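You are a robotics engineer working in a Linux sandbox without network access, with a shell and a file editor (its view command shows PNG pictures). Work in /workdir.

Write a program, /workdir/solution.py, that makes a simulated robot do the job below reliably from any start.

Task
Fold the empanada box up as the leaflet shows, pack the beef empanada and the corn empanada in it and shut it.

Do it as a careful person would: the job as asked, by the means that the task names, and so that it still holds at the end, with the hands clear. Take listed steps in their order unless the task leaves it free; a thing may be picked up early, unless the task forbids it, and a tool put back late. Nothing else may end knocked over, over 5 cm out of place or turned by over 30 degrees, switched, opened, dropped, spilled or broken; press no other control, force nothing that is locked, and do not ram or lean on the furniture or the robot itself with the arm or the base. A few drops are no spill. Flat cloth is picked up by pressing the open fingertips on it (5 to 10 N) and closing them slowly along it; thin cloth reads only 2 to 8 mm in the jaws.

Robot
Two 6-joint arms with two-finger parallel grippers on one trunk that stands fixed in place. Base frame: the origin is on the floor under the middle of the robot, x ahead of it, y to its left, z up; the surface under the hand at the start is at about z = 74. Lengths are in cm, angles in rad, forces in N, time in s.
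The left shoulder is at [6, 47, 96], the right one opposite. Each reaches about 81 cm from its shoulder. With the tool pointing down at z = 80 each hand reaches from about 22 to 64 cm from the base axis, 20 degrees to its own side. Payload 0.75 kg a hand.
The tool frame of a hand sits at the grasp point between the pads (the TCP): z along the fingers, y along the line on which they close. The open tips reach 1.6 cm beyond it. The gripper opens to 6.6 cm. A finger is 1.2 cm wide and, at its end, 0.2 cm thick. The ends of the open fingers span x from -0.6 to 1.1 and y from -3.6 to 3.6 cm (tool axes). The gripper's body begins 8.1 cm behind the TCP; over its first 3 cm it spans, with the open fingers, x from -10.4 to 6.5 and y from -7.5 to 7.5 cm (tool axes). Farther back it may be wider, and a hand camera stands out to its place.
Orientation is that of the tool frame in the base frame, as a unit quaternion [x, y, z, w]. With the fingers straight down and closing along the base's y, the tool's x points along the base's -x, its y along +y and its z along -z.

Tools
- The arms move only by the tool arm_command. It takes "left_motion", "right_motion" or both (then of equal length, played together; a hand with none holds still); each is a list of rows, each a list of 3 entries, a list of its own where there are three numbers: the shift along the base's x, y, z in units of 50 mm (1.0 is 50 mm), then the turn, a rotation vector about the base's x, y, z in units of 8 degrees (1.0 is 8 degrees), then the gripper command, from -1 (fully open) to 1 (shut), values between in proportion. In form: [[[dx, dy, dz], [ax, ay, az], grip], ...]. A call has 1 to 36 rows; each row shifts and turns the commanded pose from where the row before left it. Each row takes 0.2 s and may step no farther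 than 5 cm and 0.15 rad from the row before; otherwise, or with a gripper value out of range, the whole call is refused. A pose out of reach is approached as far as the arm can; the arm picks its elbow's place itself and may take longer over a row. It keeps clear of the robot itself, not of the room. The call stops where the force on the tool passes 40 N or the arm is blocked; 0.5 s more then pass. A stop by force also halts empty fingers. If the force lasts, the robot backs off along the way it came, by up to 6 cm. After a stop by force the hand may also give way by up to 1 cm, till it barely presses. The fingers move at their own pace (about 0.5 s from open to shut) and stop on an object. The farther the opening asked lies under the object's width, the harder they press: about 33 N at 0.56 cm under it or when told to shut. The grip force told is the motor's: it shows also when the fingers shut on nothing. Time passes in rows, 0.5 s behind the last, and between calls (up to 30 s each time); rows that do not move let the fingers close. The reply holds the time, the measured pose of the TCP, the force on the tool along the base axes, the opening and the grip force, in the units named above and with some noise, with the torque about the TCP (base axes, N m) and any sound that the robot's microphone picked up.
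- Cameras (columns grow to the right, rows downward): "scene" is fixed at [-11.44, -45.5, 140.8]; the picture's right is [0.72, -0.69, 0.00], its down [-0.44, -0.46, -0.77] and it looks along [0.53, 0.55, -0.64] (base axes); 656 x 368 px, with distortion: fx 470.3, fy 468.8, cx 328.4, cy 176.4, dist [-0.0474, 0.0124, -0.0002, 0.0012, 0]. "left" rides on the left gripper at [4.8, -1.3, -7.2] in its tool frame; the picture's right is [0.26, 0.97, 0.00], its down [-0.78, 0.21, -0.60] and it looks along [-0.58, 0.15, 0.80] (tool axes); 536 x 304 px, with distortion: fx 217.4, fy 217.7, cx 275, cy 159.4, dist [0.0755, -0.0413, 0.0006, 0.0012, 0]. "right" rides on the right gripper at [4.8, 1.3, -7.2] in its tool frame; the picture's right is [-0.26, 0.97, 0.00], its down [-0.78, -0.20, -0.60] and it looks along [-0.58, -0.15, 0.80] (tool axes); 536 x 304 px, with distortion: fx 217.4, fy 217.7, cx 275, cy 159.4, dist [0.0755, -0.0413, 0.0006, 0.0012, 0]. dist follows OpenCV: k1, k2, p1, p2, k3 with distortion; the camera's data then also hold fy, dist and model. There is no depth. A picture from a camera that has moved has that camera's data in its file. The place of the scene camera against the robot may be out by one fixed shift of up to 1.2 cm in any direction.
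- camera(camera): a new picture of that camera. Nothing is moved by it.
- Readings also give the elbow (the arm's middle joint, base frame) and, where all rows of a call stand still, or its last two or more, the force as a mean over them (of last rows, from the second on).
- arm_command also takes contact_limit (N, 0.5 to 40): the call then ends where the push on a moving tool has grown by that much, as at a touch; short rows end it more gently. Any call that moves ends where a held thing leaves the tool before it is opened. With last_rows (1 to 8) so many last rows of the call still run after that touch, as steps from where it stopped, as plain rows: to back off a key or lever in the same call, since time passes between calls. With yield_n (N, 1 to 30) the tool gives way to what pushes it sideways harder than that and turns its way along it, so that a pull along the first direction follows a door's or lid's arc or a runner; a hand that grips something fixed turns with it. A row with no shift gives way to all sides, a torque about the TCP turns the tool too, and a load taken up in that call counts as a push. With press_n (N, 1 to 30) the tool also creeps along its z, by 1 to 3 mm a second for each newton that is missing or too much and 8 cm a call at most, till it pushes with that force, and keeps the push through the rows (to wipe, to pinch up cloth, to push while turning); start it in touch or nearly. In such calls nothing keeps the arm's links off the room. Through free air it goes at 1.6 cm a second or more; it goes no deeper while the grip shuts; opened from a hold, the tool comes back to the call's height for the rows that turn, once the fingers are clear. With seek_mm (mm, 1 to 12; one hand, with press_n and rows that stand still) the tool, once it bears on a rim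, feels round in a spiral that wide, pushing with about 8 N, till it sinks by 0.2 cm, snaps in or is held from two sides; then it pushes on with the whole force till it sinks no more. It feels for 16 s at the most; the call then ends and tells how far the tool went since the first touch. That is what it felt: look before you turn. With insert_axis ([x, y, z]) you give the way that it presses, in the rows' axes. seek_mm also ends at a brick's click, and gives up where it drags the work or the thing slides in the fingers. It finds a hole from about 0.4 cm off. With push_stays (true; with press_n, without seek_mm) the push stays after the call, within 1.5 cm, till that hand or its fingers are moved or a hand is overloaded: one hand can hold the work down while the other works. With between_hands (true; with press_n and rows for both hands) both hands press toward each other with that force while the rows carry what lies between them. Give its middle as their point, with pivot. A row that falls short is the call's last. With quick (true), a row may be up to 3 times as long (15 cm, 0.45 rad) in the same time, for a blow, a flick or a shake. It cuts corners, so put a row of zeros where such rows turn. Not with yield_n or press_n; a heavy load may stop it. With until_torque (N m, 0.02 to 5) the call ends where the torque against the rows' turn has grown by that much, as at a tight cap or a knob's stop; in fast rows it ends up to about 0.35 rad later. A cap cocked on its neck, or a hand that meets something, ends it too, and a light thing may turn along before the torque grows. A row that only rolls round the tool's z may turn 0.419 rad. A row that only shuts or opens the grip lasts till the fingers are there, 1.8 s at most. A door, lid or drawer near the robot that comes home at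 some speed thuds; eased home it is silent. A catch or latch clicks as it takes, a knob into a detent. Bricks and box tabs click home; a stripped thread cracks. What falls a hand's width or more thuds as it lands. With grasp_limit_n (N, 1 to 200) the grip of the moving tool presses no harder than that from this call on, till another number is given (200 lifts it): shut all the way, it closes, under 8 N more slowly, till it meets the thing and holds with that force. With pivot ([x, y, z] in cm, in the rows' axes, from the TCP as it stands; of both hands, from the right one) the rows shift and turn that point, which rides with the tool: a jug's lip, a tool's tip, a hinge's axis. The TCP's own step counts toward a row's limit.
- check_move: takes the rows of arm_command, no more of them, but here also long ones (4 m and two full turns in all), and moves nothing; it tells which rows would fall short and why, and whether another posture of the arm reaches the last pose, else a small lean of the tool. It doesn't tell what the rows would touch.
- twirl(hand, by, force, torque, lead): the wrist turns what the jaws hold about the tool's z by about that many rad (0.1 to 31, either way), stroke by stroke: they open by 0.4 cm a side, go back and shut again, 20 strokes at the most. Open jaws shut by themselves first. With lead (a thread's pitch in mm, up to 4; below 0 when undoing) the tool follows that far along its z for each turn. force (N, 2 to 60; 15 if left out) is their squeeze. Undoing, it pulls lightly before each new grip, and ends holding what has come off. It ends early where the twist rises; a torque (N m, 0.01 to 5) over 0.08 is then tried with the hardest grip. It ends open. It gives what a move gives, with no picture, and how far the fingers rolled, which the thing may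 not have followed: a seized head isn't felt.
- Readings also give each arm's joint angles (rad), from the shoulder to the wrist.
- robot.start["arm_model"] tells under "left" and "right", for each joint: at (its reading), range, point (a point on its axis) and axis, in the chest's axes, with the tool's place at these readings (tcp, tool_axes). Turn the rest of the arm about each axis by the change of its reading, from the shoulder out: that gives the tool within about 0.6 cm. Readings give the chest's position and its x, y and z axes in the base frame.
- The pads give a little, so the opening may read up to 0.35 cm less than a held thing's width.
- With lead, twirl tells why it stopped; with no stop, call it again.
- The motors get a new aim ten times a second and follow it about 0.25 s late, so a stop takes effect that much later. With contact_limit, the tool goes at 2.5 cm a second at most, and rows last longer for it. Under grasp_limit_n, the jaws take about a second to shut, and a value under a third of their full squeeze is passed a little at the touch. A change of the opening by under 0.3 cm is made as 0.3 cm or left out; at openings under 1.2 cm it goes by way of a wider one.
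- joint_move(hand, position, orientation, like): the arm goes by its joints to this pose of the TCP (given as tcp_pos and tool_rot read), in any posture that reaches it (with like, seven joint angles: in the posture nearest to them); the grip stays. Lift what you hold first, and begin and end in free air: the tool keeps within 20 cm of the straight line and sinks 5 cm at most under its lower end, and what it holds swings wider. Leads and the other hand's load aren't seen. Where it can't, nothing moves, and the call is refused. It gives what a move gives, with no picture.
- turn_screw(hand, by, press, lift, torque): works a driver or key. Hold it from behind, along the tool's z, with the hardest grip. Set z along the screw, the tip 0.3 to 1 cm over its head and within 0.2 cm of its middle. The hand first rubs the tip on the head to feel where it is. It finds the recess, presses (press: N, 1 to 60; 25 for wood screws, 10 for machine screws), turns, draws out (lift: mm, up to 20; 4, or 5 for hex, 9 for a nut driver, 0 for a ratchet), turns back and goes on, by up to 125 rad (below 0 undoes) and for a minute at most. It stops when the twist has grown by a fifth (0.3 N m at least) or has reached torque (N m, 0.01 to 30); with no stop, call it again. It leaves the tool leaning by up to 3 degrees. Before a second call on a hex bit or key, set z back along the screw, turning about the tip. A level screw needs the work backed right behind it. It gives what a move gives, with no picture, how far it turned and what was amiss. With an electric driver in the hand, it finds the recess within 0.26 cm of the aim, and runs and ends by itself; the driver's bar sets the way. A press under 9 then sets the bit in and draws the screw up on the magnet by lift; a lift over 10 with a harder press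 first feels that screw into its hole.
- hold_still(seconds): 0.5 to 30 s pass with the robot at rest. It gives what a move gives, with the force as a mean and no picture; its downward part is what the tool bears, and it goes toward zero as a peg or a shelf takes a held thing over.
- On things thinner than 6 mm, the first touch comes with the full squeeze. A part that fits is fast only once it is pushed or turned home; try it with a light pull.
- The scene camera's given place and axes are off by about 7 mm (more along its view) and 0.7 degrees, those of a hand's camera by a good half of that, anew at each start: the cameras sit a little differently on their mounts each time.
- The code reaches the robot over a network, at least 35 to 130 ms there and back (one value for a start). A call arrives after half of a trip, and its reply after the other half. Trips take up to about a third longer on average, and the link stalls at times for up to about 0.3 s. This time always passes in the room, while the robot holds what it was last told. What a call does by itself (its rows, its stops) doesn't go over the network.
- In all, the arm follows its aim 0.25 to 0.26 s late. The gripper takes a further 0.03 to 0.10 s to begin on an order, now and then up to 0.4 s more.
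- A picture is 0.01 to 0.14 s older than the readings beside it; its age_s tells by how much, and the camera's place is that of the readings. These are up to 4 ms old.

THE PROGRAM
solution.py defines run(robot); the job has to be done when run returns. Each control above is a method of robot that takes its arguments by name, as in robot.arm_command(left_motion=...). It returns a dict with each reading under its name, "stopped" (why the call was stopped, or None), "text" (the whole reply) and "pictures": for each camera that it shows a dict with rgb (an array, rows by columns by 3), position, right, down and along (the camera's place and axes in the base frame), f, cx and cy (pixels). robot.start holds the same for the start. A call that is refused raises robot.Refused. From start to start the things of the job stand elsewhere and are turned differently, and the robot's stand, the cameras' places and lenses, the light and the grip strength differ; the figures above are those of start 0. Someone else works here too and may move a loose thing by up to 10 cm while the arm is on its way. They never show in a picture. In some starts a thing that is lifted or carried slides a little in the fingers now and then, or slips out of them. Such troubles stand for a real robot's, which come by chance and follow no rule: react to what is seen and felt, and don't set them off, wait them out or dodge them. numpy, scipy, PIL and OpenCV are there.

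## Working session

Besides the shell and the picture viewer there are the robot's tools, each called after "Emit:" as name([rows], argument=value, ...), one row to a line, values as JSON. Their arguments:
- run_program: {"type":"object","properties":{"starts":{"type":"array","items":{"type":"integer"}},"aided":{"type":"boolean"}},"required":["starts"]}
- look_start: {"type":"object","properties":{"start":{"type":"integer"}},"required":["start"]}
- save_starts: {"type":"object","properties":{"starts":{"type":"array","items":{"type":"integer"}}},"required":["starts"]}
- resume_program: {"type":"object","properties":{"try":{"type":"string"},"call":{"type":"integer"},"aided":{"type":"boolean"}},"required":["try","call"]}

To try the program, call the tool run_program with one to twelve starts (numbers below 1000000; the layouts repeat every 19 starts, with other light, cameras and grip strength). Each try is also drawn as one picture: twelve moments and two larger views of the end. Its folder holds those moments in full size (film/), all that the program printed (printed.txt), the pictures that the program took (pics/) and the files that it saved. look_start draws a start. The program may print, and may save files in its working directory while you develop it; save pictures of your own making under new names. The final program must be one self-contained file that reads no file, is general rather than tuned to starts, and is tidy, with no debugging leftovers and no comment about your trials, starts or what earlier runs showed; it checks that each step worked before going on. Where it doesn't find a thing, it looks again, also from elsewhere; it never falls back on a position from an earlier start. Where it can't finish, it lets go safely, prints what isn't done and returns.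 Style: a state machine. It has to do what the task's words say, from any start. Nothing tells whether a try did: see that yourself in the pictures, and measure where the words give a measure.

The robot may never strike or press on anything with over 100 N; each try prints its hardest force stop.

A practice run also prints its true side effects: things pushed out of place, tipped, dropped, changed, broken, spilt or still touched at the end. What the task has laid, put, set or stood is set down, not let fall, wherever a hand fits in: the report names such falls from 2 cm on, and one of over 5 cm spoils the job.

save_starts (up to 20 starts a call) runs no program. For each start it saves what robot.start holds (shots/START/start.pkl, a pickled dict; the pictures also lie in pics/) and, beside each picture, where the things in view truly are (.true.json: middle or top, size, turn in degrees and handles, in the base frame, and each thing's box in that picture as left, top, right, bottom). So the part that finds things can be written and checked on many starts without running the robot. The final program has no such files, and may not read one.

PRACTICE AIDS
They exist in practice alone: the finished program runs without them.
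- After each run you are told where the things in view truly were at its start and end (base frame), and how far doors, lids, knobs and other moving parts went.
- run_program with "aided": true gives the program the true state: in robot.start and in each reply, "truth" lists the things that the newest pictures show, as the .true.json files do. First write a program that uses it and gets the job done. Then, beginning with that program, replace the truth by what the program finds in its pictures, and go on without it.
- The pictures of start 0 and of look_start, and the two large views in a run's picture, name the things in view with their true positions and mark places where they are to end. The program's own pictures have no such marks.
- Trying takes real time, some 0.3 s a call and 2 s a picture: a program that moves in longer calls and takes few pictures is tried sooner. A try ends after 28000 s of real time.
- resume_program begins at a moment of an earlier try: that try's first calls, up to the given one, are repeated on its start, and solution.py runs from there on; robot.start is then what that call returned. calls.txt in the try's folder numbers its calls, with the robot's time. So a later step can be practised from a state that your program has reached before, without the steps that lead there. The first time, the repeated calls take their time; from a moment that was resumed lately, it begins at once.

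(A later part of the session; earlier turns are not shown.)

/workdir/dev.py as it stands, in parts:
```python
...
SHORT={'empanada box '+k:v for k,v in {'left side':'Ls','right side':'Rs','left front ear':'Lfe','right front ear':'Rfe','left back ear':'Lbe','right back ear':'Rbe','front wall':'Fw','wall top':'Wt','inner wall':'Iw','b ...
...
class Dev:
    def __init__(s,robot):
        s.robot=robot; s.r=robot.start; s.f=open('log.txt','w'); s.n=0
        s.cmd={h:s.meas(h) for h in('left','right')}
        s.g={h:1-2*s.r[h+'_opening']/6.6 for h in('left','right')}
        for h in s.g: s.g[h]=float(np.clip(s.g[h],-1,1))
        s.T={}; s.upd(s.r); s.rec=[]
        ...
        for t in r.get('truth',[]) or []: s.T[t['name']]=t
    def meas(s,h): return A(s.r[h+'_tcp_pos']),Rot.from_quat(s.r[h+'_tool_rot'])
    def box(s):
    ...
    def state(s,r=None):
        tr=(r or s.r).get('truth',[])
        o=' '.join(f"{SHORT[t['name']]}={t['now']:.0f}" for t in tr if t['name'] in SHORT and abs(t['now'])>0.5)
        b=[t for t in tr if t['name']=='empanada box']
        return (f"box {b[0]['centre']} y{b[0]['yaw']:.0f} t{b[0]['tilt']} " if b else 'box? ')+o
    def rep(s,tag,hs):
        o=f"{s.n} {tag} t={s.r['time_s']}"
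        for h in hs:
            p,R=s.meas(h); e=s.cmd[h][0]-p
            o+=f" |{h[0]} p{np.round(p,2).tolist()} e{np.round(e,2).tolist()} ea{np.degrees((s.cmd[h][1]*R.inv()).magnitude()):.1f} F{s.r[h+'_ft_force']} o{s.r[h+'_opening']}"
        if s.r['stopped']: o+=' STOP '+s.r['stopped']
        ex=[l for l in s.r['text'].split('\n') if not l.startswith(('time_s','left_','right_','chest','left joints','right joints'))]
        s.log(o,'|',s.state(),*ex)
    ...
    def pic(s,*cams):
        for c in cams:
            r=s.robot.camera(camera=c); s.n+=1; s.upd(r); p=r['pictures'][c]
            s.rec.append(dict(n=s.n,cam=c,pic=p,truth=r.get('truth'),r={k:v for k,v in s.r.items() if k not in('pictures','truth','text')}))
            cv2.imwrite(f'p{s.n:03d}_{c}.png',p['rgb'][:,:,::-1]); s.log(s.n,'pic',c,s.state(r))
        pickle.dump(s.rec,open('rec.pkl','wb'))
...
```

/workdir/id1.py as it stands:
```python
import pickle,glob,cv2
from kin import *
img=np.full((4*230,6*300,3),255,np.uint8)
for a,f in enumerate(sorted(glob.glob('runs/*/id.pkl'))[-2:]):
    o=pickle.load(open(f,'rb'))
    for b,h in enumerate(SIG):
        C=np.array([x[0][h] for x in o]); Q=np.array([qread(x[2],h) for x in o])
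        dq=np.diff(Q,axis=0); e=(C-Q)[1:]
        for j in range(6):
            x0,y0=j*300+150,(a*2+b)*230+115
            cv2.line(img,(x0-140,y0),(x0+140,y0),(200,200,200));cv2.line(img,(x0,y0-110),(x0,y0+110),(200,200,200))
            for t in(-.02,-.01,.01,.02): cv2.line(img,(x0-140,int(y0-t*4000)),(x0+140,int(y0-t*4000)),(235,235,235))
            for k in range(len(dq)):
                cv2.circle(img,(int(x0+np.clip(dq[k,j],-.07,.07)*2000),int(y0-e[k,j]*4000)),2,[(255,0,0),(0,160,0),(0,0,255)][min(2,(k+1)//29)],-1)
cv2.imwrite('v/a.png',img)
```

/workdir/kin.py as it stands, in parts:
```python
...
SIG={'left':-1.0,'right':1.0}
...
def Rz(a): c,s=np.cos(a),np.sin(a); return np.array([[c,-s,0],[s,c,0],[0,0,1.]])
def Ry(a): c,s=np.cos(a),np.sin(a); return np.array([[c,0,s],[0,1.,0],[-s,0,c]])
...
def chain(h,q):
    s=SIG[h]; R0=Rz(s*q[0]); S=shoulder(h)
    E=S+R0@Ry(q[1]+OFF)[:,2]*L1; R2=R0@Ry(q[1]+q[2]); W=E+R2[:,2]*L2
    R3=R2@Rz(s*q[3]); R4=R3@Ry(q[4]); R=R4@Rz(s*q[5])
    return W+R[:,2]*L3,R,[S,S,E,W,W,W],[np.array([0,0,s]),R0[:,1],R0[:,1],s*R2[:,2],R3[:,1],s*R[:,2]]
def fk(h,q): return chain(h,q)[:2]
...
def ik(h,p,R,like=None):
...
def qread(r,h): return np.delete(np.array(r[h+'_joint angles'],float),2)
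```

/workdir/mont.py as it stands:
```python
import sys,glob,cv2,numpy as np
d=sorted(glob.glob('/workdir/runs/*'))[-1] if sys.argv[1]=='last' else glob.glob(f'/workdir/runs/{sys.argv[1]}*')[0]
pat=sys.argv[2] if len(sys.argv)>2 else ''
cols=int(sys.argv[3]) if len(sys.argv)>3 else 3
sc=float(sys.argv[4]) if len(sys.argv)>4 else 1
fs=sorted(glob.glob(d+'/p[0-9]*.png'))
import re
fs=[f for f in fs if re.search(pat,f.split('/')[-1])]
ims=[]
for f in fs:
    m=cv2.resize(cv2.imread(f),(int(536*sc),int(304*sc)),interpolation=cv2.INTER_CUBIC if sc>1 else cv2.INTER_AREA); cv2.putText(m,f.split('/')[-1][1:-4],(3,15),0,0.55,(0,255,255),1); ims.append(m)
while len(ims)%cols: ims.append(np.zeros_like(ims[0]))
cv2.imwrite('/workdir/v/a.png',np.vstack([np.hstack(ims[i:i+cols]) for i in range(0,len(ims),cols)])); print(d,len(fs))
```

Emit:
run_program(starts=[7,15], aided=true)

```text
start 7: the program ran to its end; ended at 153 s after 132 calls; force stops 0; side effects: none; picture: runs/006_start7/film.png
truly, at the start (base frame, cm): empanada box middle [35.9, 8.4, 74.1], turned 9.0 degrees; beef empanada middle [34.5, -17.4, 76.1], turned -12.0 degrees; empanada box inside top [35.9, 8.6, 74.3], turned 9.0 degrees; corn empanada middle [31.2, -26.9, 76.1], turned -27.0 degrees; serving board middle [32.8, -22.1, 74.4], turned -19.0 degrees; empanada box back wall middle [34.3, 18.2, 74.1], turned to -0.0 degrees (shut 90.0, open 0.0); empanada box left side middle [25.6, 6.7, 74.1], turned to 0.0 degrees (shut 90.0, open 0.0); empanada box left back ear middle [24.0, 16.5, 74.1], turned to 0.0 degrees (shut 90.0, open 0.0); empanada box right side middle [46.2, 10.1, 74.1], turned to 0.0 degrees (shut 90.0, open 0.0); empanada box right back ear middle [44.6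, 19.9, 74.1], turned to 0.0 degrees (shut 90.0, open 0.0); empanada box front wall middle [37.5, -1.4, 74.1], turned to -0.0 degrees (shut 90.0, open 0.0); empanada box lid middle [32.8, 27.5, 74.1], turned to 0.0 degrees (shut 90.0, open 0.0); empanada box left front ear middle [27.3, -3.3, 74.1], turned to -0.0 degrees (shut 90.0, open 0.0); empanada box wall top middle [38.0, -3.9, 74.1], turned to -0.0 degrees (shut 90.0, open 0.0); empanada box left lid wing middle [23.4, 26.2, 74.1], turned to 0.0 degrees (shut 90.0, open 0.0); empanada box inner wall middle [38.4, -6.4, 74.1], turned to 0.0 degrees (shut 90.0, open 0.0)
truly, at the end (base frame, cm): empanada box middle [35.9, 8.4, 74.1], turned 9.0 degrees; beef empanada middle [34.5, -17.4, 76.1], turned -12.0 degrees; empanada box inside top [35.9, 8.6, 74.3], turned 9.0 degrees; corn empanada middle [31.2, -26.9, 76.1], turned -27.0 degrees; empanada box back wall middle [34.3, 18.2, 74.1], turned to -0.0 degrees (shut 90.0, open 0.0); empanada box left side middle [25.6, 6.7, 74.1], turned to 0.0 degrees (shut 90.0, open 0.0); empanada box front wall middle [37.5, -1.4, 74.1], turned to -0.0 degrees (shut 90.0, open 0.0); empanada box right side middle [46.2, 10.1, 74.1], turned to 0.0 degrees (shut 90.0, open 0.0); empanada box wall top middle [38.0, -3.9, 74.1], turned to -0.0 degrees (shut 90.0, open 0.0); empanada box left back ear middle [24.0, 16.5, 74.1], turned to 0.0 degrees (shut 90.0, open 0.0); empanada box left front ear middle [27.3, -3.3, 74.1], turned to -0.0 degrees (shut 90.0, open 0.0); empanada box right back ear middle [44.6, 19.9, 74.1], turned to 0.0 degrees (shut 90.0, open 0.0); empanada box right front ear middle [47.8, 0.1, 74.1], turned to -0.0 degrees (shut 90.0, open 0.0);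 empanada box inner wall middle [38.4, -6.4, 74.1], turned to 0.0 degrees (shut 90.0, open 0.0); empanada box lid flap middle [31.3, 36.3, 74.1], turned to 0.0 degrees (shut 90.0, open 0.0); empanada box lid middle [32.8, 27.5, 74.1], turned to 0.0 degrees (shut 90.0, open 0.0)
truly, parts that move: empanada box back wall turns from 90 (shut) to 0 (open) degrees: -0 at the start, -0 to -0 on the way, -0 at the end; empanada box left side turns from 90 (shut) to 0 (open) degrees: 0 at the start, 0 to 0 on the way, 0 at the end; empanada box left back ear turns from 90 (shut) to 0 (open) degrees: 0 at the start, 0 to 0 on the way, 0 at the end; empanada box right side turns from 90 (shut) to 0 (open) degrees: 0 at the start, 0 to 0 on the way, 0 at the end; empanada box right back ear turns from 90 (shut) to 0 (open) degrees: 0 at the start, 0 to 0 on the way, 0 at the end; empanada box front wall turns from 90 (shut) to 0 (open) degrees: -0 at the start, -0 to -0 on the way, -0 at the end; empanada box lid turns from 90 (shut) to 0 (open) degrees: 0 at the start, 0 to 0 on the way, 0 at the end; empanada box left front ear turns from 90 (shut) to 0 (open) degrees: -0 at the start, -0 to -0 on the way, -0 at the end

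start 15: the program crashed; ended at 139 s after 121 calls; force stops 0; side effects: none; picture: runs/006_start15/film.png
truly, at the start (base frame, cm): empanada box middle [38.0, 11.0, 74.1], turned -9.0 degrees; beef empanada middle [51.8, -19.4, 76.1], turned -90.0 degrees; empanada box inside top [38.0, 11.1, 74.3], turned -9.0 degrees; corn empanada middle [41.9, -18.2, 76.1], turned -105.0 degrees; empanada box left side middle [27.7, 12.7, 74.1], turned to 0.0 degrees (shut 90.0, open 0.0); empanada box front wall middle [36.4, 1.2, 74.1], turned to -0.0 degrees (shut 90.0, open 0.0); empanada box inner wall middle [35.5, -3.9, 74.1], turned to 0.0 degrees (shut 90.0, open 0.0); empanada box back wall middle [39.6, 20.8, 74.1], turned to -0.0 degrees (shut 90.0, open 0.0); empanada box left front ear middle [26.1, 2.6, 74.1], turned to -0.0 degrees (shut 90.0, open 0.0); empanada box left back ear middle [29.3, 22.4, 74.1], turned to 0.0 degrees (shut 90.0, open 0.0); empanada box wall top middle [36.0, -1.4, 74.1], turned to -0.0 degrees (shut 90.0, open 0.0); serving board middle [46.9, -18.8, 74.4], turned -97.0 degrees; empanada box right side middle [48.3, 9.3, 74.1], turned to 0.0 degrees (shut 90.0, open 0.0); empanada box right front ear middle [46.6, -0.8, 74.1], turned to -0.0 degrees (shut 90.0, open 0.0); empanada box right back ear middle [49.8, 19.0, 74.1], turned to 0.0 degrees (shut 90.0, open 0.0); empanada box lid middle [41.1, 30.0, 74.1], turned to 0.0 degrees (shut 90.0, open 0.0)
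truly, at the end (base frame, cm): empanada box middle [38.0, 11.0, 74.1], turned -9.0 degrees; beef empanada middle [51.8, -19.4, 76.1], turned -90.0 degrees; empanada box inside top [38.0, 11.1, 74.3], turned -9.0 degrees; corn empanada middle [41.9, -18.2, 76.1], turned -105.0 degrees; empanada box left lid wing middle [31.9, 31.9, 74.1], turned to 0.0 degrees (shut 90.0, open 0.0); empanada box lid flap middle [42.6, 38.9, 74.1], turned to 0.0 degrees (shut 90.0, open 0.0); empanada box lid middle [41.1, 30.0, 74.1], turned to 0.0 degrees (shut 90.0, open 0.0); empanada box left back ear middle [29.3, 22.4, 74.1], turned to 0.0 degrees (shut 90.0, open 0.0); serving board middle [46.9, -18.8, 74.4], turned -97.0 degrees; empanada box back wall middle [39.6, 20.8, 74.1], turned to -0.0 degrees (shut 90.0, open 0.0); empanada box right lid wing middle [50.5, 28.8, 74.1], turned to 0.0 degrees (shut 90.0, open 0.0); empanada box inner wall middle [35.5, -3.9, 74.1], turned to 0.0 degrees (shut 90.0, open 0.0); empanada box left side middle [27.7, 12.7, 74.1], turned to 0.0 degrees (shut 90.0, open 0.0); empanada box right back ear middle [49.8, 19.0, 74.1], turned to 0.0 degrees (shut 90.0, open 0.0); empanada box wall top middle [36.0, -1.4, 74.1], turned to -0.0 degrees (shut 90.0, open 0.0); empanada box front wall middle [36.4, 1.2, 74.1], turned to -0.0 degrees (shut 90.0, open 0.0)
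truly, parts that move: empanada box left side turns from 90 (shut) to 0 (open) degrees: 0 at the start, 0 to 0 on the way, 0 at the end; empanada box front wall turns from 90 (shut) to 0 (open) degrees: -0 at the start, -0 to -0 on the way, -0 at the end; empanada box inner wall turns from 90 (shut) to 0 (open) degrees: 0 at the start, 0 to 0 on the way, 0 at the end; empanada box back wall turns from 90 (shut) to 0 (open) degrees: -0 at the start, -0 to -0 on the way, -0 at the end; empanada box left front ear turns from 90 (shut) to 0 (open) degrees: -0 at the start, -0 to -0 on the way, -0 at the end; empanada box left back ear turns from 90 (shut) to 0 (open) degrees: 0 at the start, 0 to 0 on the way, 0 at the end; empanada box wall top turns from 90 (shut) to 0 (open) degrees: -0 at the start, -0 to -0 on the way, -0 at the end; empanada box right side turns from 90 (shut) to 0 (open) degrees: 0 at the start, 0 to 0 on the way, 0 at the end
Traceback (most recent call last):
  File "solution.py", line 27, in run
    d.jm('right',c+A(off),tool(az,t,roll)); d.pic('right')
    ~~~~^^^^^^^^^^^^^^^^^^^^^^^^^^^^^^^^^^
  File "/workdir/dev.py", line 75, in jm
    s.r=s.robot.joint_move(hand=h,position=[float(x) for x in p],orientation=R.as_quat().tolist(),**kw); s.n+=1; s.upd(s.r)
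        ~~~~~~~~~~~~~~~~~~^^^^^^^^^^^^^^^^^^^^^^^^^^^^^^^^^^^^^^^^^^^^^^^^^^^^^^^^^^^^^^^^^^^^^^^^^^^^^
Refused: it found no way there; nothing moved
```

```bash
cd /workdir; python3 id1.py; grep -E "jm" runs/006_start7/log.txt | cut -c1-200 | head -8
```

```text
1 jm t=1.5 |l p[35.66, 16.0, 88.85] e[0.34, 0.0, 1.15] ea1.9 F[3.5, -4.1, -0.8] o6.6 | box [35.9, 8.4, 74.1] y9 t0 
2 jm t=2.9 |r p[35.96, -16.18, 89.66] e[0.04, 0.18, 0.34] ea0.9 F[1.1, 1.6, 2.1] o6.6 | box [35.9, 8.4, 74.1] y9 t0 
34 jm t=41.5 |l p[41.75, 13.92, 87.62] e[0.25, 0.08, 0.38] ea1.1 F[2.0, -0.7, 1.3] o6.6 | box [35.9, 8.4, 74.1] y9 t0 
35 jm t=43.0 |r p[41.26, -8.38, 86.95] e[0.74, 0.38, 1.05] ea1.8 F[-4.1, -3.5, 0.7] o6.6 | box [35.9, 8.4, 74.1] y9 t0 
67 jm t=81.7 |l p[30.05, 28.11, 91.42] e[-0.05, -0.11, 0.58] ea0.9 F[3.9, -2.2, -1.3] o6.6 | box [35.9, 8.4, 74.1] y9 t0 
68 jm t=83.2 |r p[29.92, -27.92, 91.37] e[0.08, -0.08, 0.63] ea1.0 F[3.4, 2.7, -0.2] o6.6 | box [35.9, 8.4, 74.1] y9 t0 
100 jm t=121.9 |r p[29.63, -35.02, 99.08] e[0.37, 0.02, 0.92] ea1.9 F[-0.3, 0.1, -2.4] o6.6 | box [35.9, 8.4, 74.1] y9 t0 
101 jm t=123.6 |l p[35.83, 12.86, 99.09] e[0.07, -0.46, 0.91] ea1.6 F[-4.4, 5.9, -1.8] o6.6 | box [35.9, 8.4, 74.1] y9 t0 
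```

View /workdir/v/a.png

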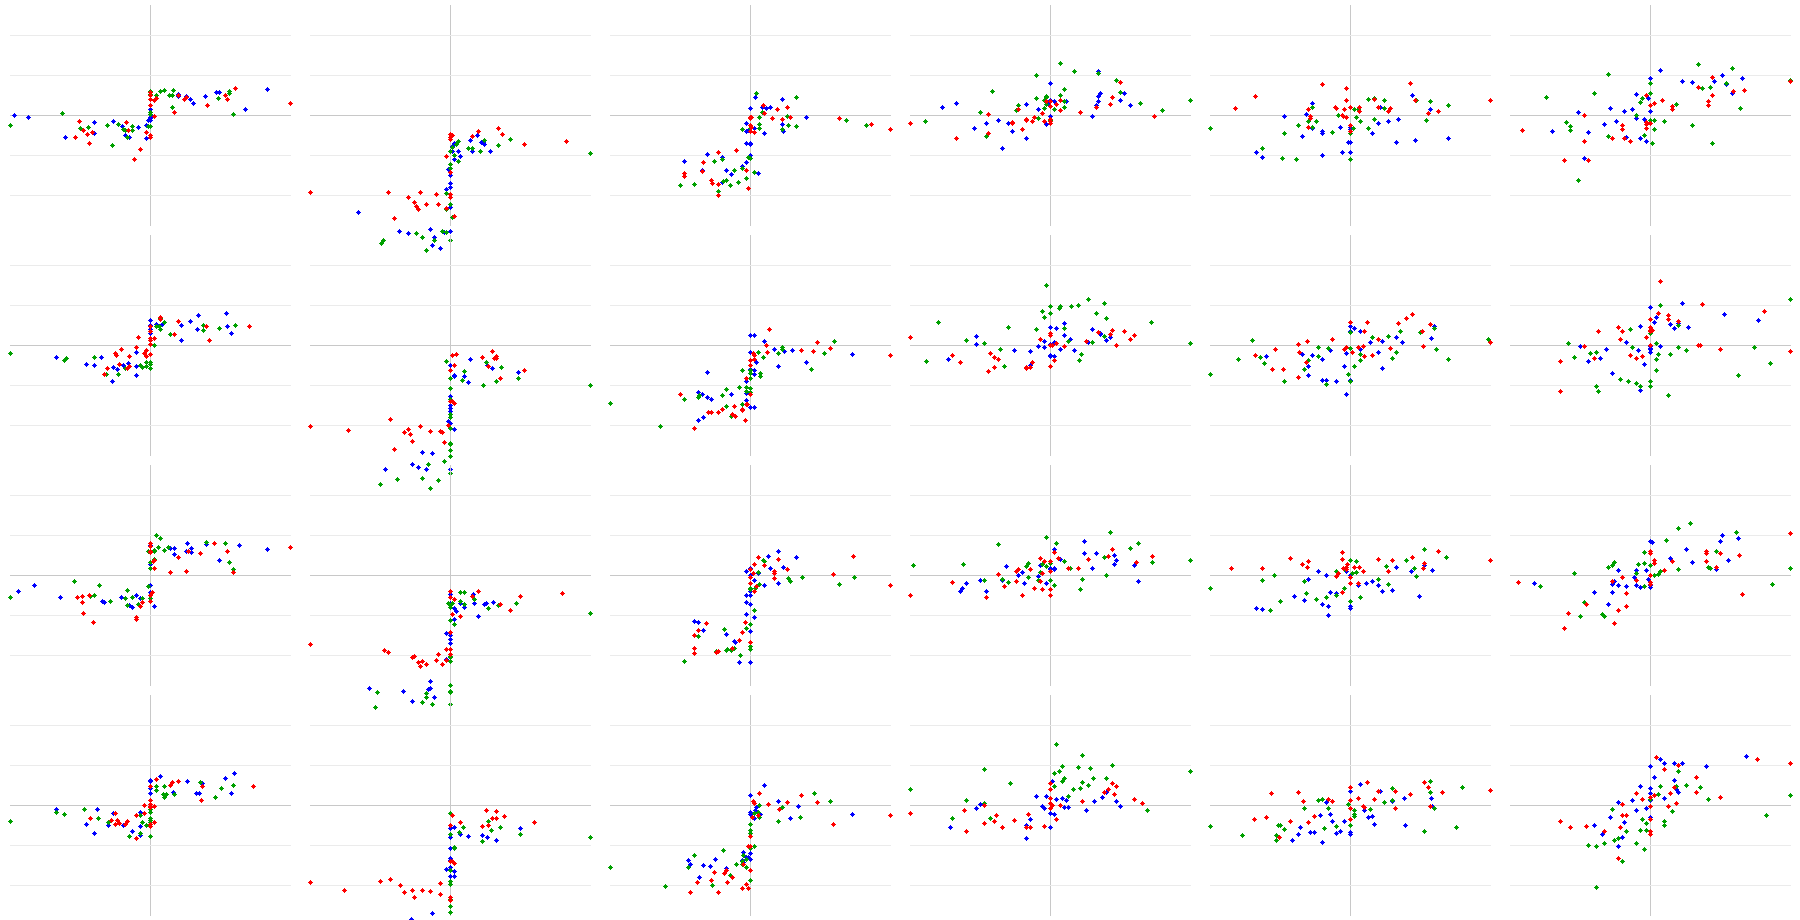

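```bash
cd /workdir; cat > id2.py <<'E'
import pickle,glob
from kin import *
np.set_printoptions(precision=4,suppress=True,linewidth=200)
def loads(h,q):
    p,R,P,Ax=chain(h,q); S,E,W=P[0],P[2],P[3]
    ms=[(0.79,S+(E-S)*0.7,1),(0.73,E+(W-E)*0.6,2),(0.85,W+R[:,2]*7.5,5)]
    return np.array([sum(m*9.81*np.dot(np.cross((c-P[j])/100,[0,0,-1]),Ax[j]) for m,c,k in ms if j<=k) for j in range(6)])
for f in sorted(glob.glob('runs/006*/id.pkl')):
    o=pickle.load(open(f,'rb'))
    for h in SIG:
        C=np.array([x[0][h] for x in o]); Q=np.array([qread(x[2],h) for x in o]); G=np.array([loads(h,q) for q in Q])[1:]
        dq=np.diff(Q,axis=0); e=(C-Q)[1:]; s=''
        for j in range(6):
            m=(np.abs(dq[:,j])>0.004)&(np.abs(dq).max(1)<0.1); sg=np.sign(dq[m,j])
            X=np.c_[sg,G[m,j]] if j in(1,2,4) else np.c_[sg,np.ones(m.sum())]
            if j==1: X=np.c_[X,sg*G[m,j]]
            w=np.linalg.lstsq(X,e[m,j],rcond=None)[0]; s+=f' j{j} {w} sd{np.std(e[m,j]-X@w):.4f}'
        print(f[5:-7],h,s)
print(G[[3,33,63]])
E
python3 id2.py
```

```text
006_start15 left  j0 [0.0041 0.0002] sd0.0021 j1 [ 0.0033 -0.003   0.0012] sd0.0019 j2 [ 0.0065 -0.0023] sd0.0035 j3 [0.0026 0.0019] sd0.0035 j4 [ 0.0013 -0.0373] sd0.0034 j5 [0.0041 0.0013] sd0.0050
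006_start15 right  j0 [ 0.0047 -0.    ] sd0.0019 j1 [ 0.0035 -0.0029  0.0013] sd0.0020 j2 [ 0.0063 -0.0025] sd0.0031 j3 [0.0025 0.0009] sd0.0038 j4 [ 0.0023 -0.0214] sd0.0030 j5 [ 0.0032 -0.    ] sd0.0054
006_start7 left  j0 [ 0.006  -0.0004] sd0.0023 j1 [-0.0006 -0.0029  0.0019] sd0.0018 j2 [ 0.009  -0.0024] sd0.0027 j3 [0.0019 0.0016] sd0.0029 j4 [ 0.0012 -0.0353] sd0.0031 j5 [0.0042 0.0004] sd0.0043
006_start7 right  j0 [0.0042 0.    ] sd0.0019 j1 [ 0.0032 -0.0028  0.0013] sd0.0017 j2 [ 0.008  -0.0026] sd0.0027 j3 [0.0028 0.0009] sd0.0037 j4 [ 0.0021 -0.0231] sd0.0032 j5 [ 0.0051 -0.0005] sd0.0050
[[ 0.      6.1667  3.428  -0.0167  0.0923 -0.    ]
 [ 0.      7.3293  3.3842 -0.1843  0.125  -0.    ]
 [ 0.      4.2038  3.2651  0.001  -0.0184  0.    ]]
```

```bash
cd /workdir
cat > ctl.py <<'E'
import numpy as np, pickle, cv2
from scipy.spatial.transform import Rotation as Rot
from kin import *
from dev import SHORT
A=lambda x:np.array(x,float)
rad=np.radians
DOWNM=np.diag([-1.,1,-1])
def tool(az,tilt,roll=0): return Rz(rad(az))@Ry(-rad(tilt))@DOWNM@Rz(rad(roll))
def rotvec(R): return Rot.from_matrix(R).as_rotvec()
def expm(w): return Rot.from_rotvec(w).as_matrix()
def loads(h,q):
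    p,R,P,Ax=chain(h,q); S,E,W=P[0],P[2],P[3]
    ms=[(0.79,S+(E-S)*0.7,1),(0.73,E+(W-E)*0.6,2),(0.85,W+R[:,2]*7.5,5)]
    return np.array([sum(m*9.81*np.dot(np.cross((c-P[j])/100,[0,0,-1]),Ax[j]) for m,c,k in ms if j<=k) for j in range(6)])
def lag(h,q):
    G=loads(h,q)
    return -G*A([0,.0029,.0024,.013,.027,0]),A([.0045,.003+.0013*abs(G[1]),.0075,.0025,.0018,.004])
class Arm:
    def __init__(s,h): s.h=h; s.o=np.zeros(6); s.res=np.zeros(6); s.g=-1.0
    def read(s,r):
        h=s.h; s.p=A(r[h+'_tcp_pos']); s.R=Rot.from_quat(r[h+'_tool_rot']).as_matrix(); s.q=qread(r,h); s.F=A(r[h+'_ft_force']); s.open=r[h+'_opening']
    def sync(s):
        "take the measured pose as the present aim"
        s.ap,s.aR=s.p,s.R; s.aq=ik(s.h,s.p,s.R,s.q)
        if s.aq is None: s.aq=s.q
        b,db=lag(s.h,s.aq); qc=ik(s.h,s.cp,s.cR,s.q); e=qc-s.aq-b
        s.o=np.clip(e/db,-1,1); s.res=e-db*s.o
    def rows(s,path):
        out=[]
        for p,R,g in path:
            q=ik(s.h,p,R,s.aq)
            if q is None: raise Exception(f'{s.h} out of reach {p}')
            dq=q-s.aq; s.o=np.clip(s.o+dq/0.001,-1,1); s.res=s.res*np.exp(-np.abs(dq)/0.02)
            b,db=lag(s.h,q); cp,cR=fk(s.h,q+b+db*s.o+s.res)
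            out.append([((cp-s.cp)/5).tolist(),(np.degrees(rotvec(cR@s.cR.T))/8).tolist(),float(g)])
            s.cp,s.cR,s.ap,s.aR,s.aq,s.g=cp,cR,p,R,q,g
        return out
    def tip(s,piv): return s.p+s.R@A(piv)
    def aim(s,piv): return s.ap+s.aR@A(piv)
class Ctl:
    def __init__(s,robot):
        s.robot=robot; s.f=open('log.txt','w'); s.n=0; s.T={}; s.rec=[]; s.quiet=False
        s.L,s.Rr=Arm('left'),Arm('right'); s.arms={'left':s.L,'right':s.Rr}; s.take(robot.start); s.n=0
    def log(s,*a): print(*a,file=s.f,flush=True)
    def take(s,r):
        s.r=r; s.n+=1
        for a in s.arms.values(): a.read(r)
        for t in r.get('truth',[]) or []: s.T[t['name']]=t
    def box(s):
        b=s.T['empanada box']; return A(b['centre'][:2]+[74.0]),Rz(rad(b['yaw']))
    def state(s,r=None):
        tr=(r or s.r).get('truth',[])
        o=' '.join(f"{SHORT[t['name']]}={t['now']:.0f}" for t in tr if t['name'] in SHORT and abs(t['now'])>0.5)
        b=[t for t in tr if t['name']=='empanada box']
        return (f"box {b[0]['centre']} y{b[0]['yaw']:.0f} t{b[0]['tilt']} " if b else 'box? ')+o
    def rep(s,tag,arms):
        o=f"{s.n} {tag}"
        for a in arms: o+=f" |{a.h[0]} e{np.round(a.ap-a.p,2).tolist()} {np.degrees(np.linalg.norm(rotvec(a.aR@a.R.T))):.1f} F{np.round(a.F).astype(int).tolist()}"+(f" o{a.open}" if 0.05<a.open<6.5 else '')
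        ex=[l for l in s.r['text'].split('\n') if not l.startswith(('time_s','left_','right_','chest','left joints','right joints','stops so far'))]
        if ex or not s.quiet: s.log(o,'|',s.state(),*ex)
    def jm(s,a,p,R,like=None):
        q=ik(a.h,A(p),R,like)
        s.take(s.robot.joint_move(hand=a.h,position=A(p).tolist(),orientation=Rot.from_matrix(R).as_quat().tolist(),like=np.insert(q,2,0).tolist()))
        a.cp,a.cR=A(p),R; a.sync()
    def play(s,tag,paths,**kw):
        n=max(len(p) for p in paths.values())
        paths={a:p+[p[-1]]*(n-len(p)) for a,p in paths.items()}
        for i in range(0,n,36):
            s.take(s.robot.arm_command(**{a.h+'_motion':a.rows(p[i:i+36]) for a,p in paths.items()},**kw)); s.rep(tag,paths)
            if s.r['stopped']:
                for a in s.arms.values():
                    if hasattr(a,'cp'): a.cp,a.cR=a.p,a.R; a.sync()
                return False
        return True
    def line(s,a,p=None,R=None,g=None,piv=(0,0,0),step=2.5,n=1,start=None):
        p0,R0=start[:2] if start else (a.ap,a.aR); R=R0 if R is None else R; piv=A(piv)
        u=p0+R0@piv; p=u if p is None else A(p); g=a.g if g is None else g; w=rotvec(R@R0.T)
        n=max(n,int(np.ceil(max(np.linalg.norm(p-u)/step,np.linalg.norm(w)/0.09)))); out=[]
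        for k in range(1,n+1):
            Q=expm(w*k/n)@R0; out.append((u+(p-u)*k/n-Q@piv,Q,g))
        return out
    def go(s,tag,a,p=None,R=None,g=None,piv=(0,0,0),step=2.5,n=1,**kw):
        return s.play(tag,{a:s.line(a,p,R,g,piv,step,n)},**kw)
    def fine(s,tag,a,p,R=None,piv=(0,0,0),tol=0.08,tries=4):
        R=a.aR if R is None else R
        for k in range(tries):
            if np.linalg.norm(a.tip(piv)-p)<tol: break
            a.sync(); s.go(tag,a,p,R,piv=piv,n=2,step=1)
    def pic(s,*cams):
        for c in cams:
            r=s.robot.camera(camera=c); s.n+=1; p=r['pictures'][c]
            for t in r.get('truth',[]) or []: s.T[t['name']]=t
            s.rec.append(dict(n=s.n,cam=c,pic=p,truth=r.get('truth'),r={k:v for k,v in s.r.items() if k not in('pictures','truth','text')}))
            cv2.imwrite(f'p{s.n:03d}_{c}.png',p['rgb'][:,:,::-1]); s.log(s.n,'pic',c,s.state(r))
        pickle.dump(s.rec,open('rec.pkl','wb'))
E
cat > solution.py <<'E'
import sys; sys.path.insert(0,'/workdir')
from ctl import *
def run(robot):
    d=Ctl(robot); c,B=d.box(); yaw=d.T['empanada box']['yaw']; L,R=d.L,d.Rr
    P=lambda x,y,z:c+B@A([x,y,z]); TIP=(0,0,1.6); LOW=(0,-3.3,1.6)
    d.jm(L,P(4,4,14),tool(-110,25,0)); d.jm(R,P(-9,-5,14),tool(yaw,12,90))
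    d.go('L above',L,P(3,3,3),tool(-110,25,0),1,piv=TIP)
    d.go('R above',R,P(-14.2,-4,2),tool(yaw,12,90),-1,piv=LOW)
    d.fine('R fine',R,P(-14.2,-4,2),piv=LOW)
    d.pic('scene','left','right')
    d.go('L down',L,P(3,3,-0.5),piv=TIP,step=1)
    d.go('R down',R,P(-14.2,-4,-0.4),piv=LOW,step=0.7)
    z=R.tip(LOW)[2]-74; d.log('z',z)
    d.go('R light',R,P(-14.2,-4,z-0.05),piv=LOW,step=0.7)
    d.pic('right')
    for x in (-13.5,-13,-12.5,-12,-11.5):
        d.go(f'R x{x}',R,P(x,-4,z-0.05),piv=LOW,step=0.3)
    d.pic('right')
    for a in (5,10,20,30,45):
        d.go(f'R a{a}',R,P(-8.15-3.4*np.cos(rad(a)),-4,z+4.5*np.sin(rad(a))),piv=LOW,step=0.3)
    d.pic('right','left','scene')
E
```

```text
(no output)
```

Emit:
run_program(starts=[7], aided=true)

```text
start 7: the program ran to its end; ended at 27 s after 28 calls; force stops 0; side effects: ebox is still touched; picture: runs/007_start7/film.png
truly, at the start (base frame, cm): empanada box middle [35.9, 8.4, 74.1], turned 9.0 degrees; beef empanada middle [34.5, -17.4, 76.1], turned -12.0 degrees; empanada box inside top [35.9, 8.6, 74.3], turned 9.0 degrees; corn empanada middle [31.2, -26.9, 76.1], turned -27.0 degrees; serving board middle [32.8, -22.1, 74.4], turned -19.0 degrees; empanada box back wall middle [34.3, 18.2, 74.1], turned to -0.0 degrees (shut 90.0, open 0.0); empanada box left side middle [25.6, 6.7, 74.1], turned to 0.0 degrees (shut 90.0, open 0.0); empanada box left back ear middle [24.0, 16.5, 74.1], turned to 0.0 degrees (shut 90.0, open 0.0); empanada box right side middle [46.2, 10.1, 74.1], turned to 0.0 degrees (shut 90.0, open 0.0); empanada box right back ear middle [44.6, 19.9, 74.1], turned to 0.0 degrees (shut 90.0, open 0.0); empanada box front wall middle [37.5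, -1.4, 74.1], turned to -0.0 degrees (shut 90.0, open 0.0); empanada box lid middle [32.8, 27.5, 74.1], turned to 0.0 degrees (shut 90.0, open 0.0); empanada box left front ear middle [27.3, -3.3, 74.1], turned to -0.0 degrees (shut 90.0, open 0.0); empanada box wall top middle [38.0, -3.9, 74.1], turned to -0.0 degrees (shut 90.0, open 0.0); empanada box left lid wing middle [23.4, 26.2, 74.1], turned to 0.0 degrees (shut 90.0, open 0.0); empanada box inner wall middle [38.4, -6.4, 74.1], turned to 0.0 degrees (shut 90.0, open 0.0)
truly, at the end (base frame, cm): empanada box middle [36.4, 7.9, 74.1], turned 9.0 degrees; beef empanada middle [34.5, -17.4, 76.1], turned -12.0 degrees; empanada box inside top [36.3, 8.0, 74.3], turned 9.0 degrees; corn empanada middle [31.2, -26.9, 76.1], turned -27.0 degrees; empanada box back wall middle [34.7, 17.7, 74.2], turned to 0.0 degrees (shut 90.0, open 0.0); empanada box right side middle [46.6, 9.6, 74.2], turned to 0.0 degrees (shut 90.0, open 0.0); empanada box right back ear middle [45.0, 19.3, 74.2], turned to 0.0 degrees (shut 90.0, open 0.0); empanada box left side middle [26.1, 6.2, 74.2], turned to 0.0 degrees (shut 90.0, open 0.0); empanada box left front ear middle [27.8, -3.9, 74.2], turned to 0.0 degrees (shut 90.0, open 0.0); empanada box front wall middle [38.0, -1.9, 74.2], turned to 0.0 degrees (shut 90.0, open 0.0); empanada box wall top middle [38.4, -4.5, 74.2], turned to -0.0 degrees (shut 90.0, open 0.0); empanada box left back ear middle [24.5, 15.9, 74.2], turned to 0.0 degrees (shut 90.0, open 0.0); empanada box right front ear middle [48.3, -0.5, 74.2], turned to 0.0 degrees (shut 90.0, open 0.0); empanada box lid middle [33.2, 26.9, 74.2], turned to -0.0 degrees (shut 90.0, open 0.0); empanada box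 right lid wing middle [42.4, 28.8, 74.2], turned to 0.0 degrees (shut 90.0, open 0.0); empanada box inner wall middle [38.8, -7.0, 74.2], turned to -0.0 degrees (shut 90.0, open 0.0)
truly, parts that move: empanada box back wall turns from 90 (shut) to 0 (open) degrees: -0 at the start, -0 to -0 on the way, 0 at the end; empanada box left side turns from 90 (shut) to 0 (open) degrees: 0 at the start, 0 to 0 on the way, 0 at the end; empanada box left back ear turns from 90 (shut) to 0 (open) degrees: 0 at the start, 0 to 0 on the way, 0 at the end; empanada box right side turns from 90 (shut) to 0 (open) degrees: 0 at the start, 0 to 0 on the way, 0 at the end; empanada box right back ear turns from 90 (shut) to 0 (open) degrees: 0 at the start, 0 to 0 on the way, 0 at the end; empanada box front wall turns from 90 (shut) to 0 (open) degrees: -0 at the start, -0 to -0 on the way, 0 at the end; empanada box lid turns from 90 (shut) to 0 (open) degrees: 0 at the start, 0 to 0 on the way, -0 at the end; empanada box left front ear turns from 90 (shut) to 0 (open) degrees: -0 at the start, -0 to -0 on the way, 0 at the end
```

```bash
cd /workdir; cat $(ls -d runs/* | tail -1)/log.txt; python3 mont.py last '' 3
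```

```text
3 L above |l e[0.01, -0.11, -0.15] 0.2 F[1, -1, 2] | box [35.9, 8.4, 74.1] y9 t0 
4 R above |r e[0.08, -0.04, -0.17] 0.2 F[1, 0, 1] | box [35.9, 8.4, 74.1] y9 t0 
5 R fine |r e[0.05, -0.12, 0.02] 0.5 F[0, 3, 8] | box [35.9, 8.4, 74.1] y9 t0 
6 R fine |r e[0.06, -0.07, 0.0] 0.3 F[-2, -4, 3] | box [35.9, 8.4, 74.1] y9 t0 
7 R fine |r e[0.02, -0.01, -0.04] 0.4 F[-3, -6, 2] | box [35.9, 8.4, 74.1] y9 t0 
8 pic scene box [35.9, 8.4, 74.1] y9 t0 
9 pic left box [35.9, 8.4, 74.1] y9 t0 
10 pic right box [35.9, 8.4, 74.1] y9 t0 
11 L down |l e[-0.22, 0.29, -0.89] 0.8 F[-4, 7, 15] | box [36.3, 8.0, 74.1] y9 t0 
12 R down |r e[-0.05, -0.2, -2.43] 0.7 F[-3, -6, 10] | box [36.3, 8.0, 74.1] y9 t0  right hand out of reach, approached as far as the arm can: row 2 (row 2: the arm would meet the robot's body; short by 0.5 cm and 0.0 rad)
z 2.016120468238668
13 R light |r e[-0.15, -0.11, -1.78] 0.5 F[0, 0, -2] | box [36.3, 8.0, 74.1] y9 t0 
14 pic right box [36.3, 8.0, 74.1] y9 t0 
15 R x-13.5 |r e[0.05, -0.09, -1.77] 0.5 F[-3, -7, 0] | box [36.3, 7.9, 74.1] y9 t0 
16 R x-13 |r e[-0.0, -0.01, -1.75] 0.6 F[-2, -6, 0] | box [36.3, 7.9, 74.1] y9 t0 
17 R x-12.5 |r e[-0.02, -0.1, -1.76] 0.5 F[-3, -6, 0] | box [36.3, 7.9, 74.1] y9 t0 
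18 R x-12 |r e[-0.03, -0.09, -1.76] 0.5 F[-3, -7, 1] | box [36.3, 7.9, 74.1] y9 t0 
19 R x-11.5 |r e[-0.05, -0.07, -1.67] 0.5 F[-3, -7, 0] | box [36.3, 7.9, 74.1] y9 t0 
20 pic right box [36.3, 7.9, 74.1] y9 t0 
21 R a5 |r e[-0.03, -0.08, -1.69] 0.2 F[0, 0, -2] | box [36.3, 7.9, 74.1] y9 t0 
22 R a10 |r e[-0.06, -0.2, -1.69] 0.2 F[0, 0, -3] | box [36.3, 7.9, 74.1] y9 t0 
23 R a20 |r e[-0.07, -0.17, -1.66] 0.2 F[0, 0, -3] | box [36.3, 7.9, 74.1] y9 t0 
24 R a30 |r e[-0.09, -0.22, -1.79] 0.1 F[0, 0, -2] | box [36.3, 7.9, 74.1] y9 t0 
25 R a45 |r e[-0.09, -0.19, -1.78] 0.1 F[0, 0, -4] | box [36.3, 7.9, 74.1] y9 t0 
26 pic right box [36.4, 7.9, 74.1] y9 t0 
27 pic left box [36.4, 7.9, 74.1] y9 t0 
28 pic scene box [36.4, 7.9, 74.1] y9 t0 
/workdir/runs/007_start7 8
```

View /workdir/v/a.png

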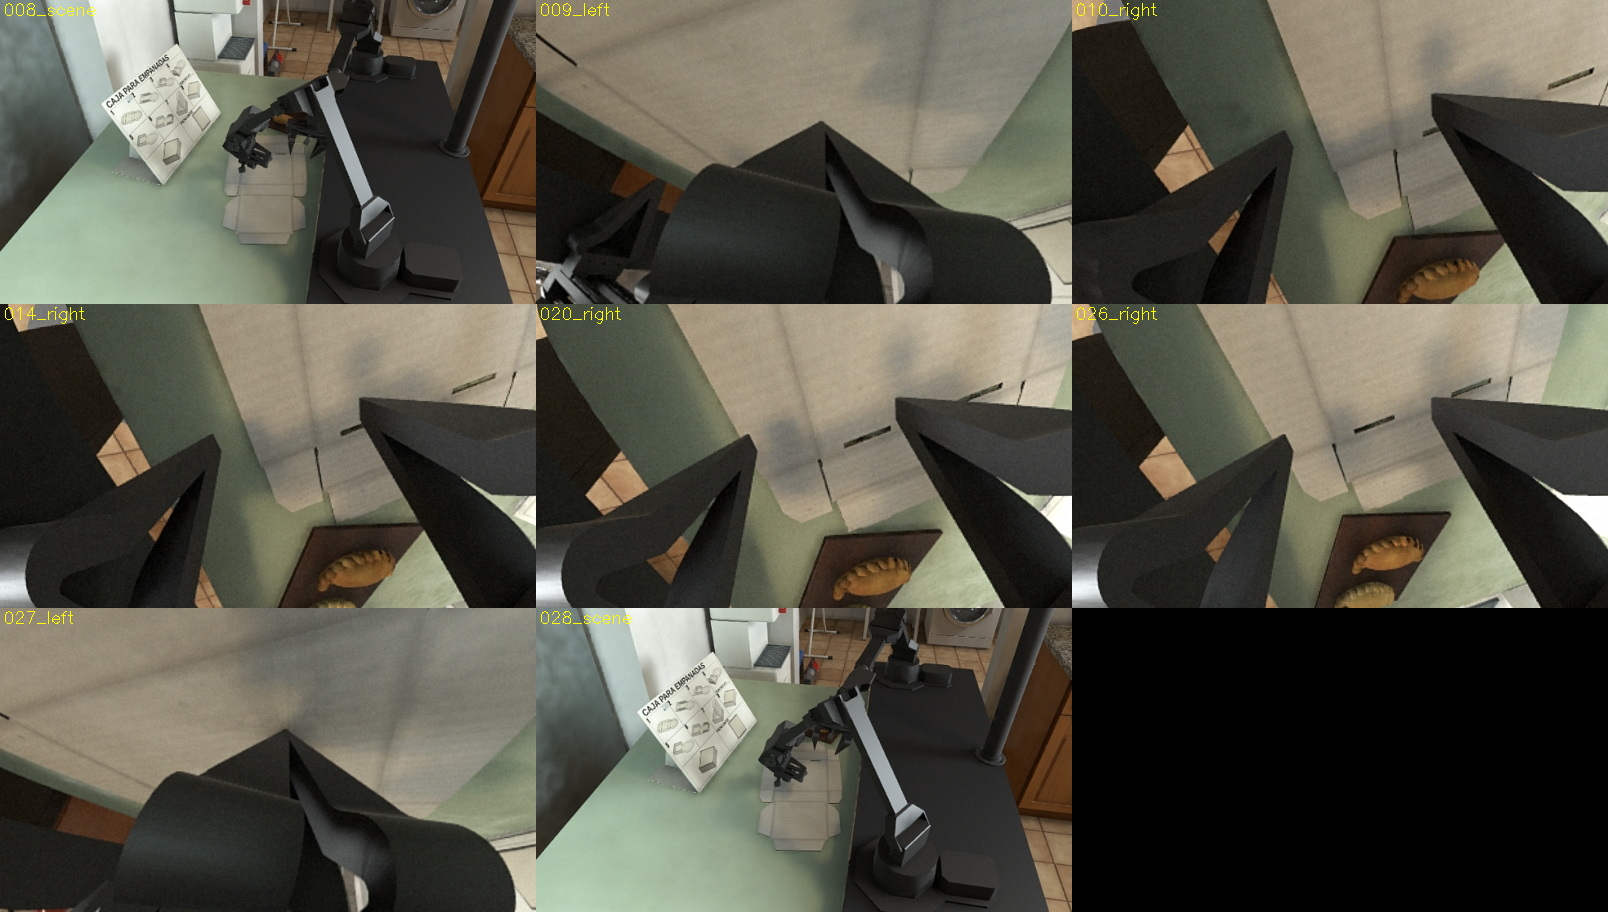

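```bash
cd /workdir; cat > id3.py <<'E'
import pickle,glob
from ctl import *
np.set_printoptions(precision=3,suppress=True,linewidth=200)
for f in sorted(glob.glob('runs/006*/id.pkl')):
    o=pickle.load(open(f,'rb'))
    for h in SIG:
        C=np.array([x[0][h] for x in o]); Q=np.array([qread(x[2],h) for x in o])
        T=np.array([jac(h,q).T@np.r_[A(x[2][h+'_ft_force'])/100,x[2][h+'_moment']] for x,q in zip(o,Q)])
        e=C-Q-np.array([lag(h,q)[0] for q in Q])
        print(h,[ (round(np.polyfit(e[:,j],T[:,j],1)[0]),round(np.corrcoef(e[:,j],T[:,j])[0,1],2),round(T[:,j].std(),2)) for j in range(6)])
E
python3 id3.py | sed 's/np.float64//g'
python3 - <<'E'
from ctl import *
# contact data of runs 3 and 4: pose error against force
for h,p,e,F,e0,F0,R in (('left',[35.74,8.61,75.91],[0.06,0.33,-1.91],[-7,8.4,22.5],[0.32,0.02,-0.64],[-0.5,-0.5,2.0],tool(-80,20)),('right',[38.57,-9.36,78.3],[-0.05,1.24,-1.16],[-15.5,-22.3,27],[0.21,0.23,-0.35],[-1,-.8,2.6],tool(99,45,90))):
    q=ik(h,A(p),R); J=jac(h,q); kp=A([43,265,227,78,37,10.4])
    print(np.round(A(e)-A(e0),2), np.round(J[:3]@(J[:3].T@(A(F0)-A(F))/100/kp),2))
E
```

```text
left [(-27, (-0.41), (0.29)), (-33, (-0.54), (0.59)), (-131, (-0.85), (1.07)), (-3, (-0.1), (0.13)), (-27, (-0.17), (0.59)), (-5, (-0.6), (0.05))]
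right [(-17, (-0.28), (0.29)), (-30, (-0.51), (0.57)), (-118, (-0.79), (0.98)), (-3, (-0.12), (0.11)), (-17, (-0.13), (0.55)), (-3, (-0.48), (0.04))]
left [(-26, (-0.51), (0.32)), (-36, (-0.54), (0.64)), (-128, (-0.9), (1.22)), (-5, (-0.11), (0.14)), (-16, (-0.09), (0.65)), (-5, (-0.61), (0.05))]
right [(-27, (-0.44), (0.28)), (-37, (-0.56), (0.62)), (-128, (-0.88), (1.11)), (-9, (-0.3), (0.11)), (-2, (-0.02), (0.6)), (-6, (-0.71), (0.06))]
[-0.26  0.31 -1.27] [-0.13  0.21 -1.39]
[-0.26  1.01 -0.81] [ 0.34  0.81 -1.64]
```

```bash
cd /workdir; python3 - <<'E'
s=open('ctl.py').read()
s=s.replace("class Arm:\n    def __init__(s,h): s.h=h;","KP=A([50,265,227,78,37,10.4])\nclass Arm:\n    def __init__(s,h): s.h=h; s.f=np.zeros(3); s.at=A([0,0,1.6]);")
s=s.replace("e=qc-s.aq-b\n","e=qc-s.aq-b; s.f=np.zeros(3)\n")
s=s.replace("for p,R,g in path:","for p,R,g,f in path:")
s=s.replace("cp,cR=fk(s.h,q+b+db*s.o+s.res)","cp,cR=fk(s.h,q+b+db*s.o+s.res+jac(s.h,q,s.at)[:3].T@f/100/KP); s.f=f")
s=s.replace("def line(s,a,p=None,R=None,g=None,piv=(0,0,0),step=2.5,n=1,start=None):","def line(s,a,p=None,R=None,g=None,piv=(0,0,0),step=2.5,n=1,start=None,f=None):\n        f0=start[3] if start else a.f; f=f0 if f is None else A(f)")
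s=s.replace("-Q@piv,Q,g))","-Q@piv,Q,g,f0+(f-f0)*k/n))")
s=s.replace("step=2.5,n=1,**kw):\n        return s.play(tag,{a:s.line(a,p,R,g,piv,step,n)},**kw)","step=2.5,n=1,f=None,**kw):\n        return s.play(tag,{a:s.line(a,p,R,g,piv,step,n,f=f)},**kw)")
open('ctl.py','w').write(s)
E
cat > solution.py <<'E'
import sys; sys.path.insert(0,'/workdir')
from ctl import *
def run(robot):
    d=Ctl(robot); c,B=d.box(); yaw=d.T['empanada box']['yaw']; L,R=d.L,d.Rr
    P=lambda x,y,z:c+B@A([x,y,z]); TIP=(0,0,1.6); LOW=(0,-3.3,1.6); R.at=A(LOW)
    d.jm(L,P(4,4,14),tool(-110,25,0)); d.jm(R,P(-7,-7,14),tool(yaw,12,90))
    d.go('L above',L,P(3,3,2),tool(-110,25,0),1,piv=TIP)
    d.go('L down',L,P(3,3,0.4),piv=TIP,step=0.7)
    d.go('L press',L,f=(0,0,-4),n=2)
    d.go('L drag',L,P(3,3,0.4)+A([4,-3,0]),piv=TIP,step=0.5)
    d.go('L press',L,f=(0,0,-15),n=3)
    c,B=d.box(); yaw=d.T['empanada box']['yaw']
    d.go('R above',R,P(-14.2,-4,2),tool(yaw,12,90),-1,piv=LOW)
    d.go('R down',R,P(-14.2,-4,-0.4),piv=LOW,step=0.7)
    z=R.tip(LOW)[2]-74; d.log('z',z)
    d.go('R light',R,P(-14.2,-4,z-0.05),piv=LOW,step=0.7)
    d.pic('right')
    for x in (-13.5,-13,-12.5,-12,-11.5):
        d.go(f'R x{x}',R,P(x,-4,z-0.05),piv=LOW,step=0.3)
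    d.pic('right')
    for a in (5,10,20,30,45):
        d.go(f'R a{a}',R,P(-8.15-3.4*np.cos(rad(a)),-4,z+4.5*np.sin(rad(a))),piv=LOW,step=0.3)
    d.pic('right','scene')
E
```

```text
(no output)
```

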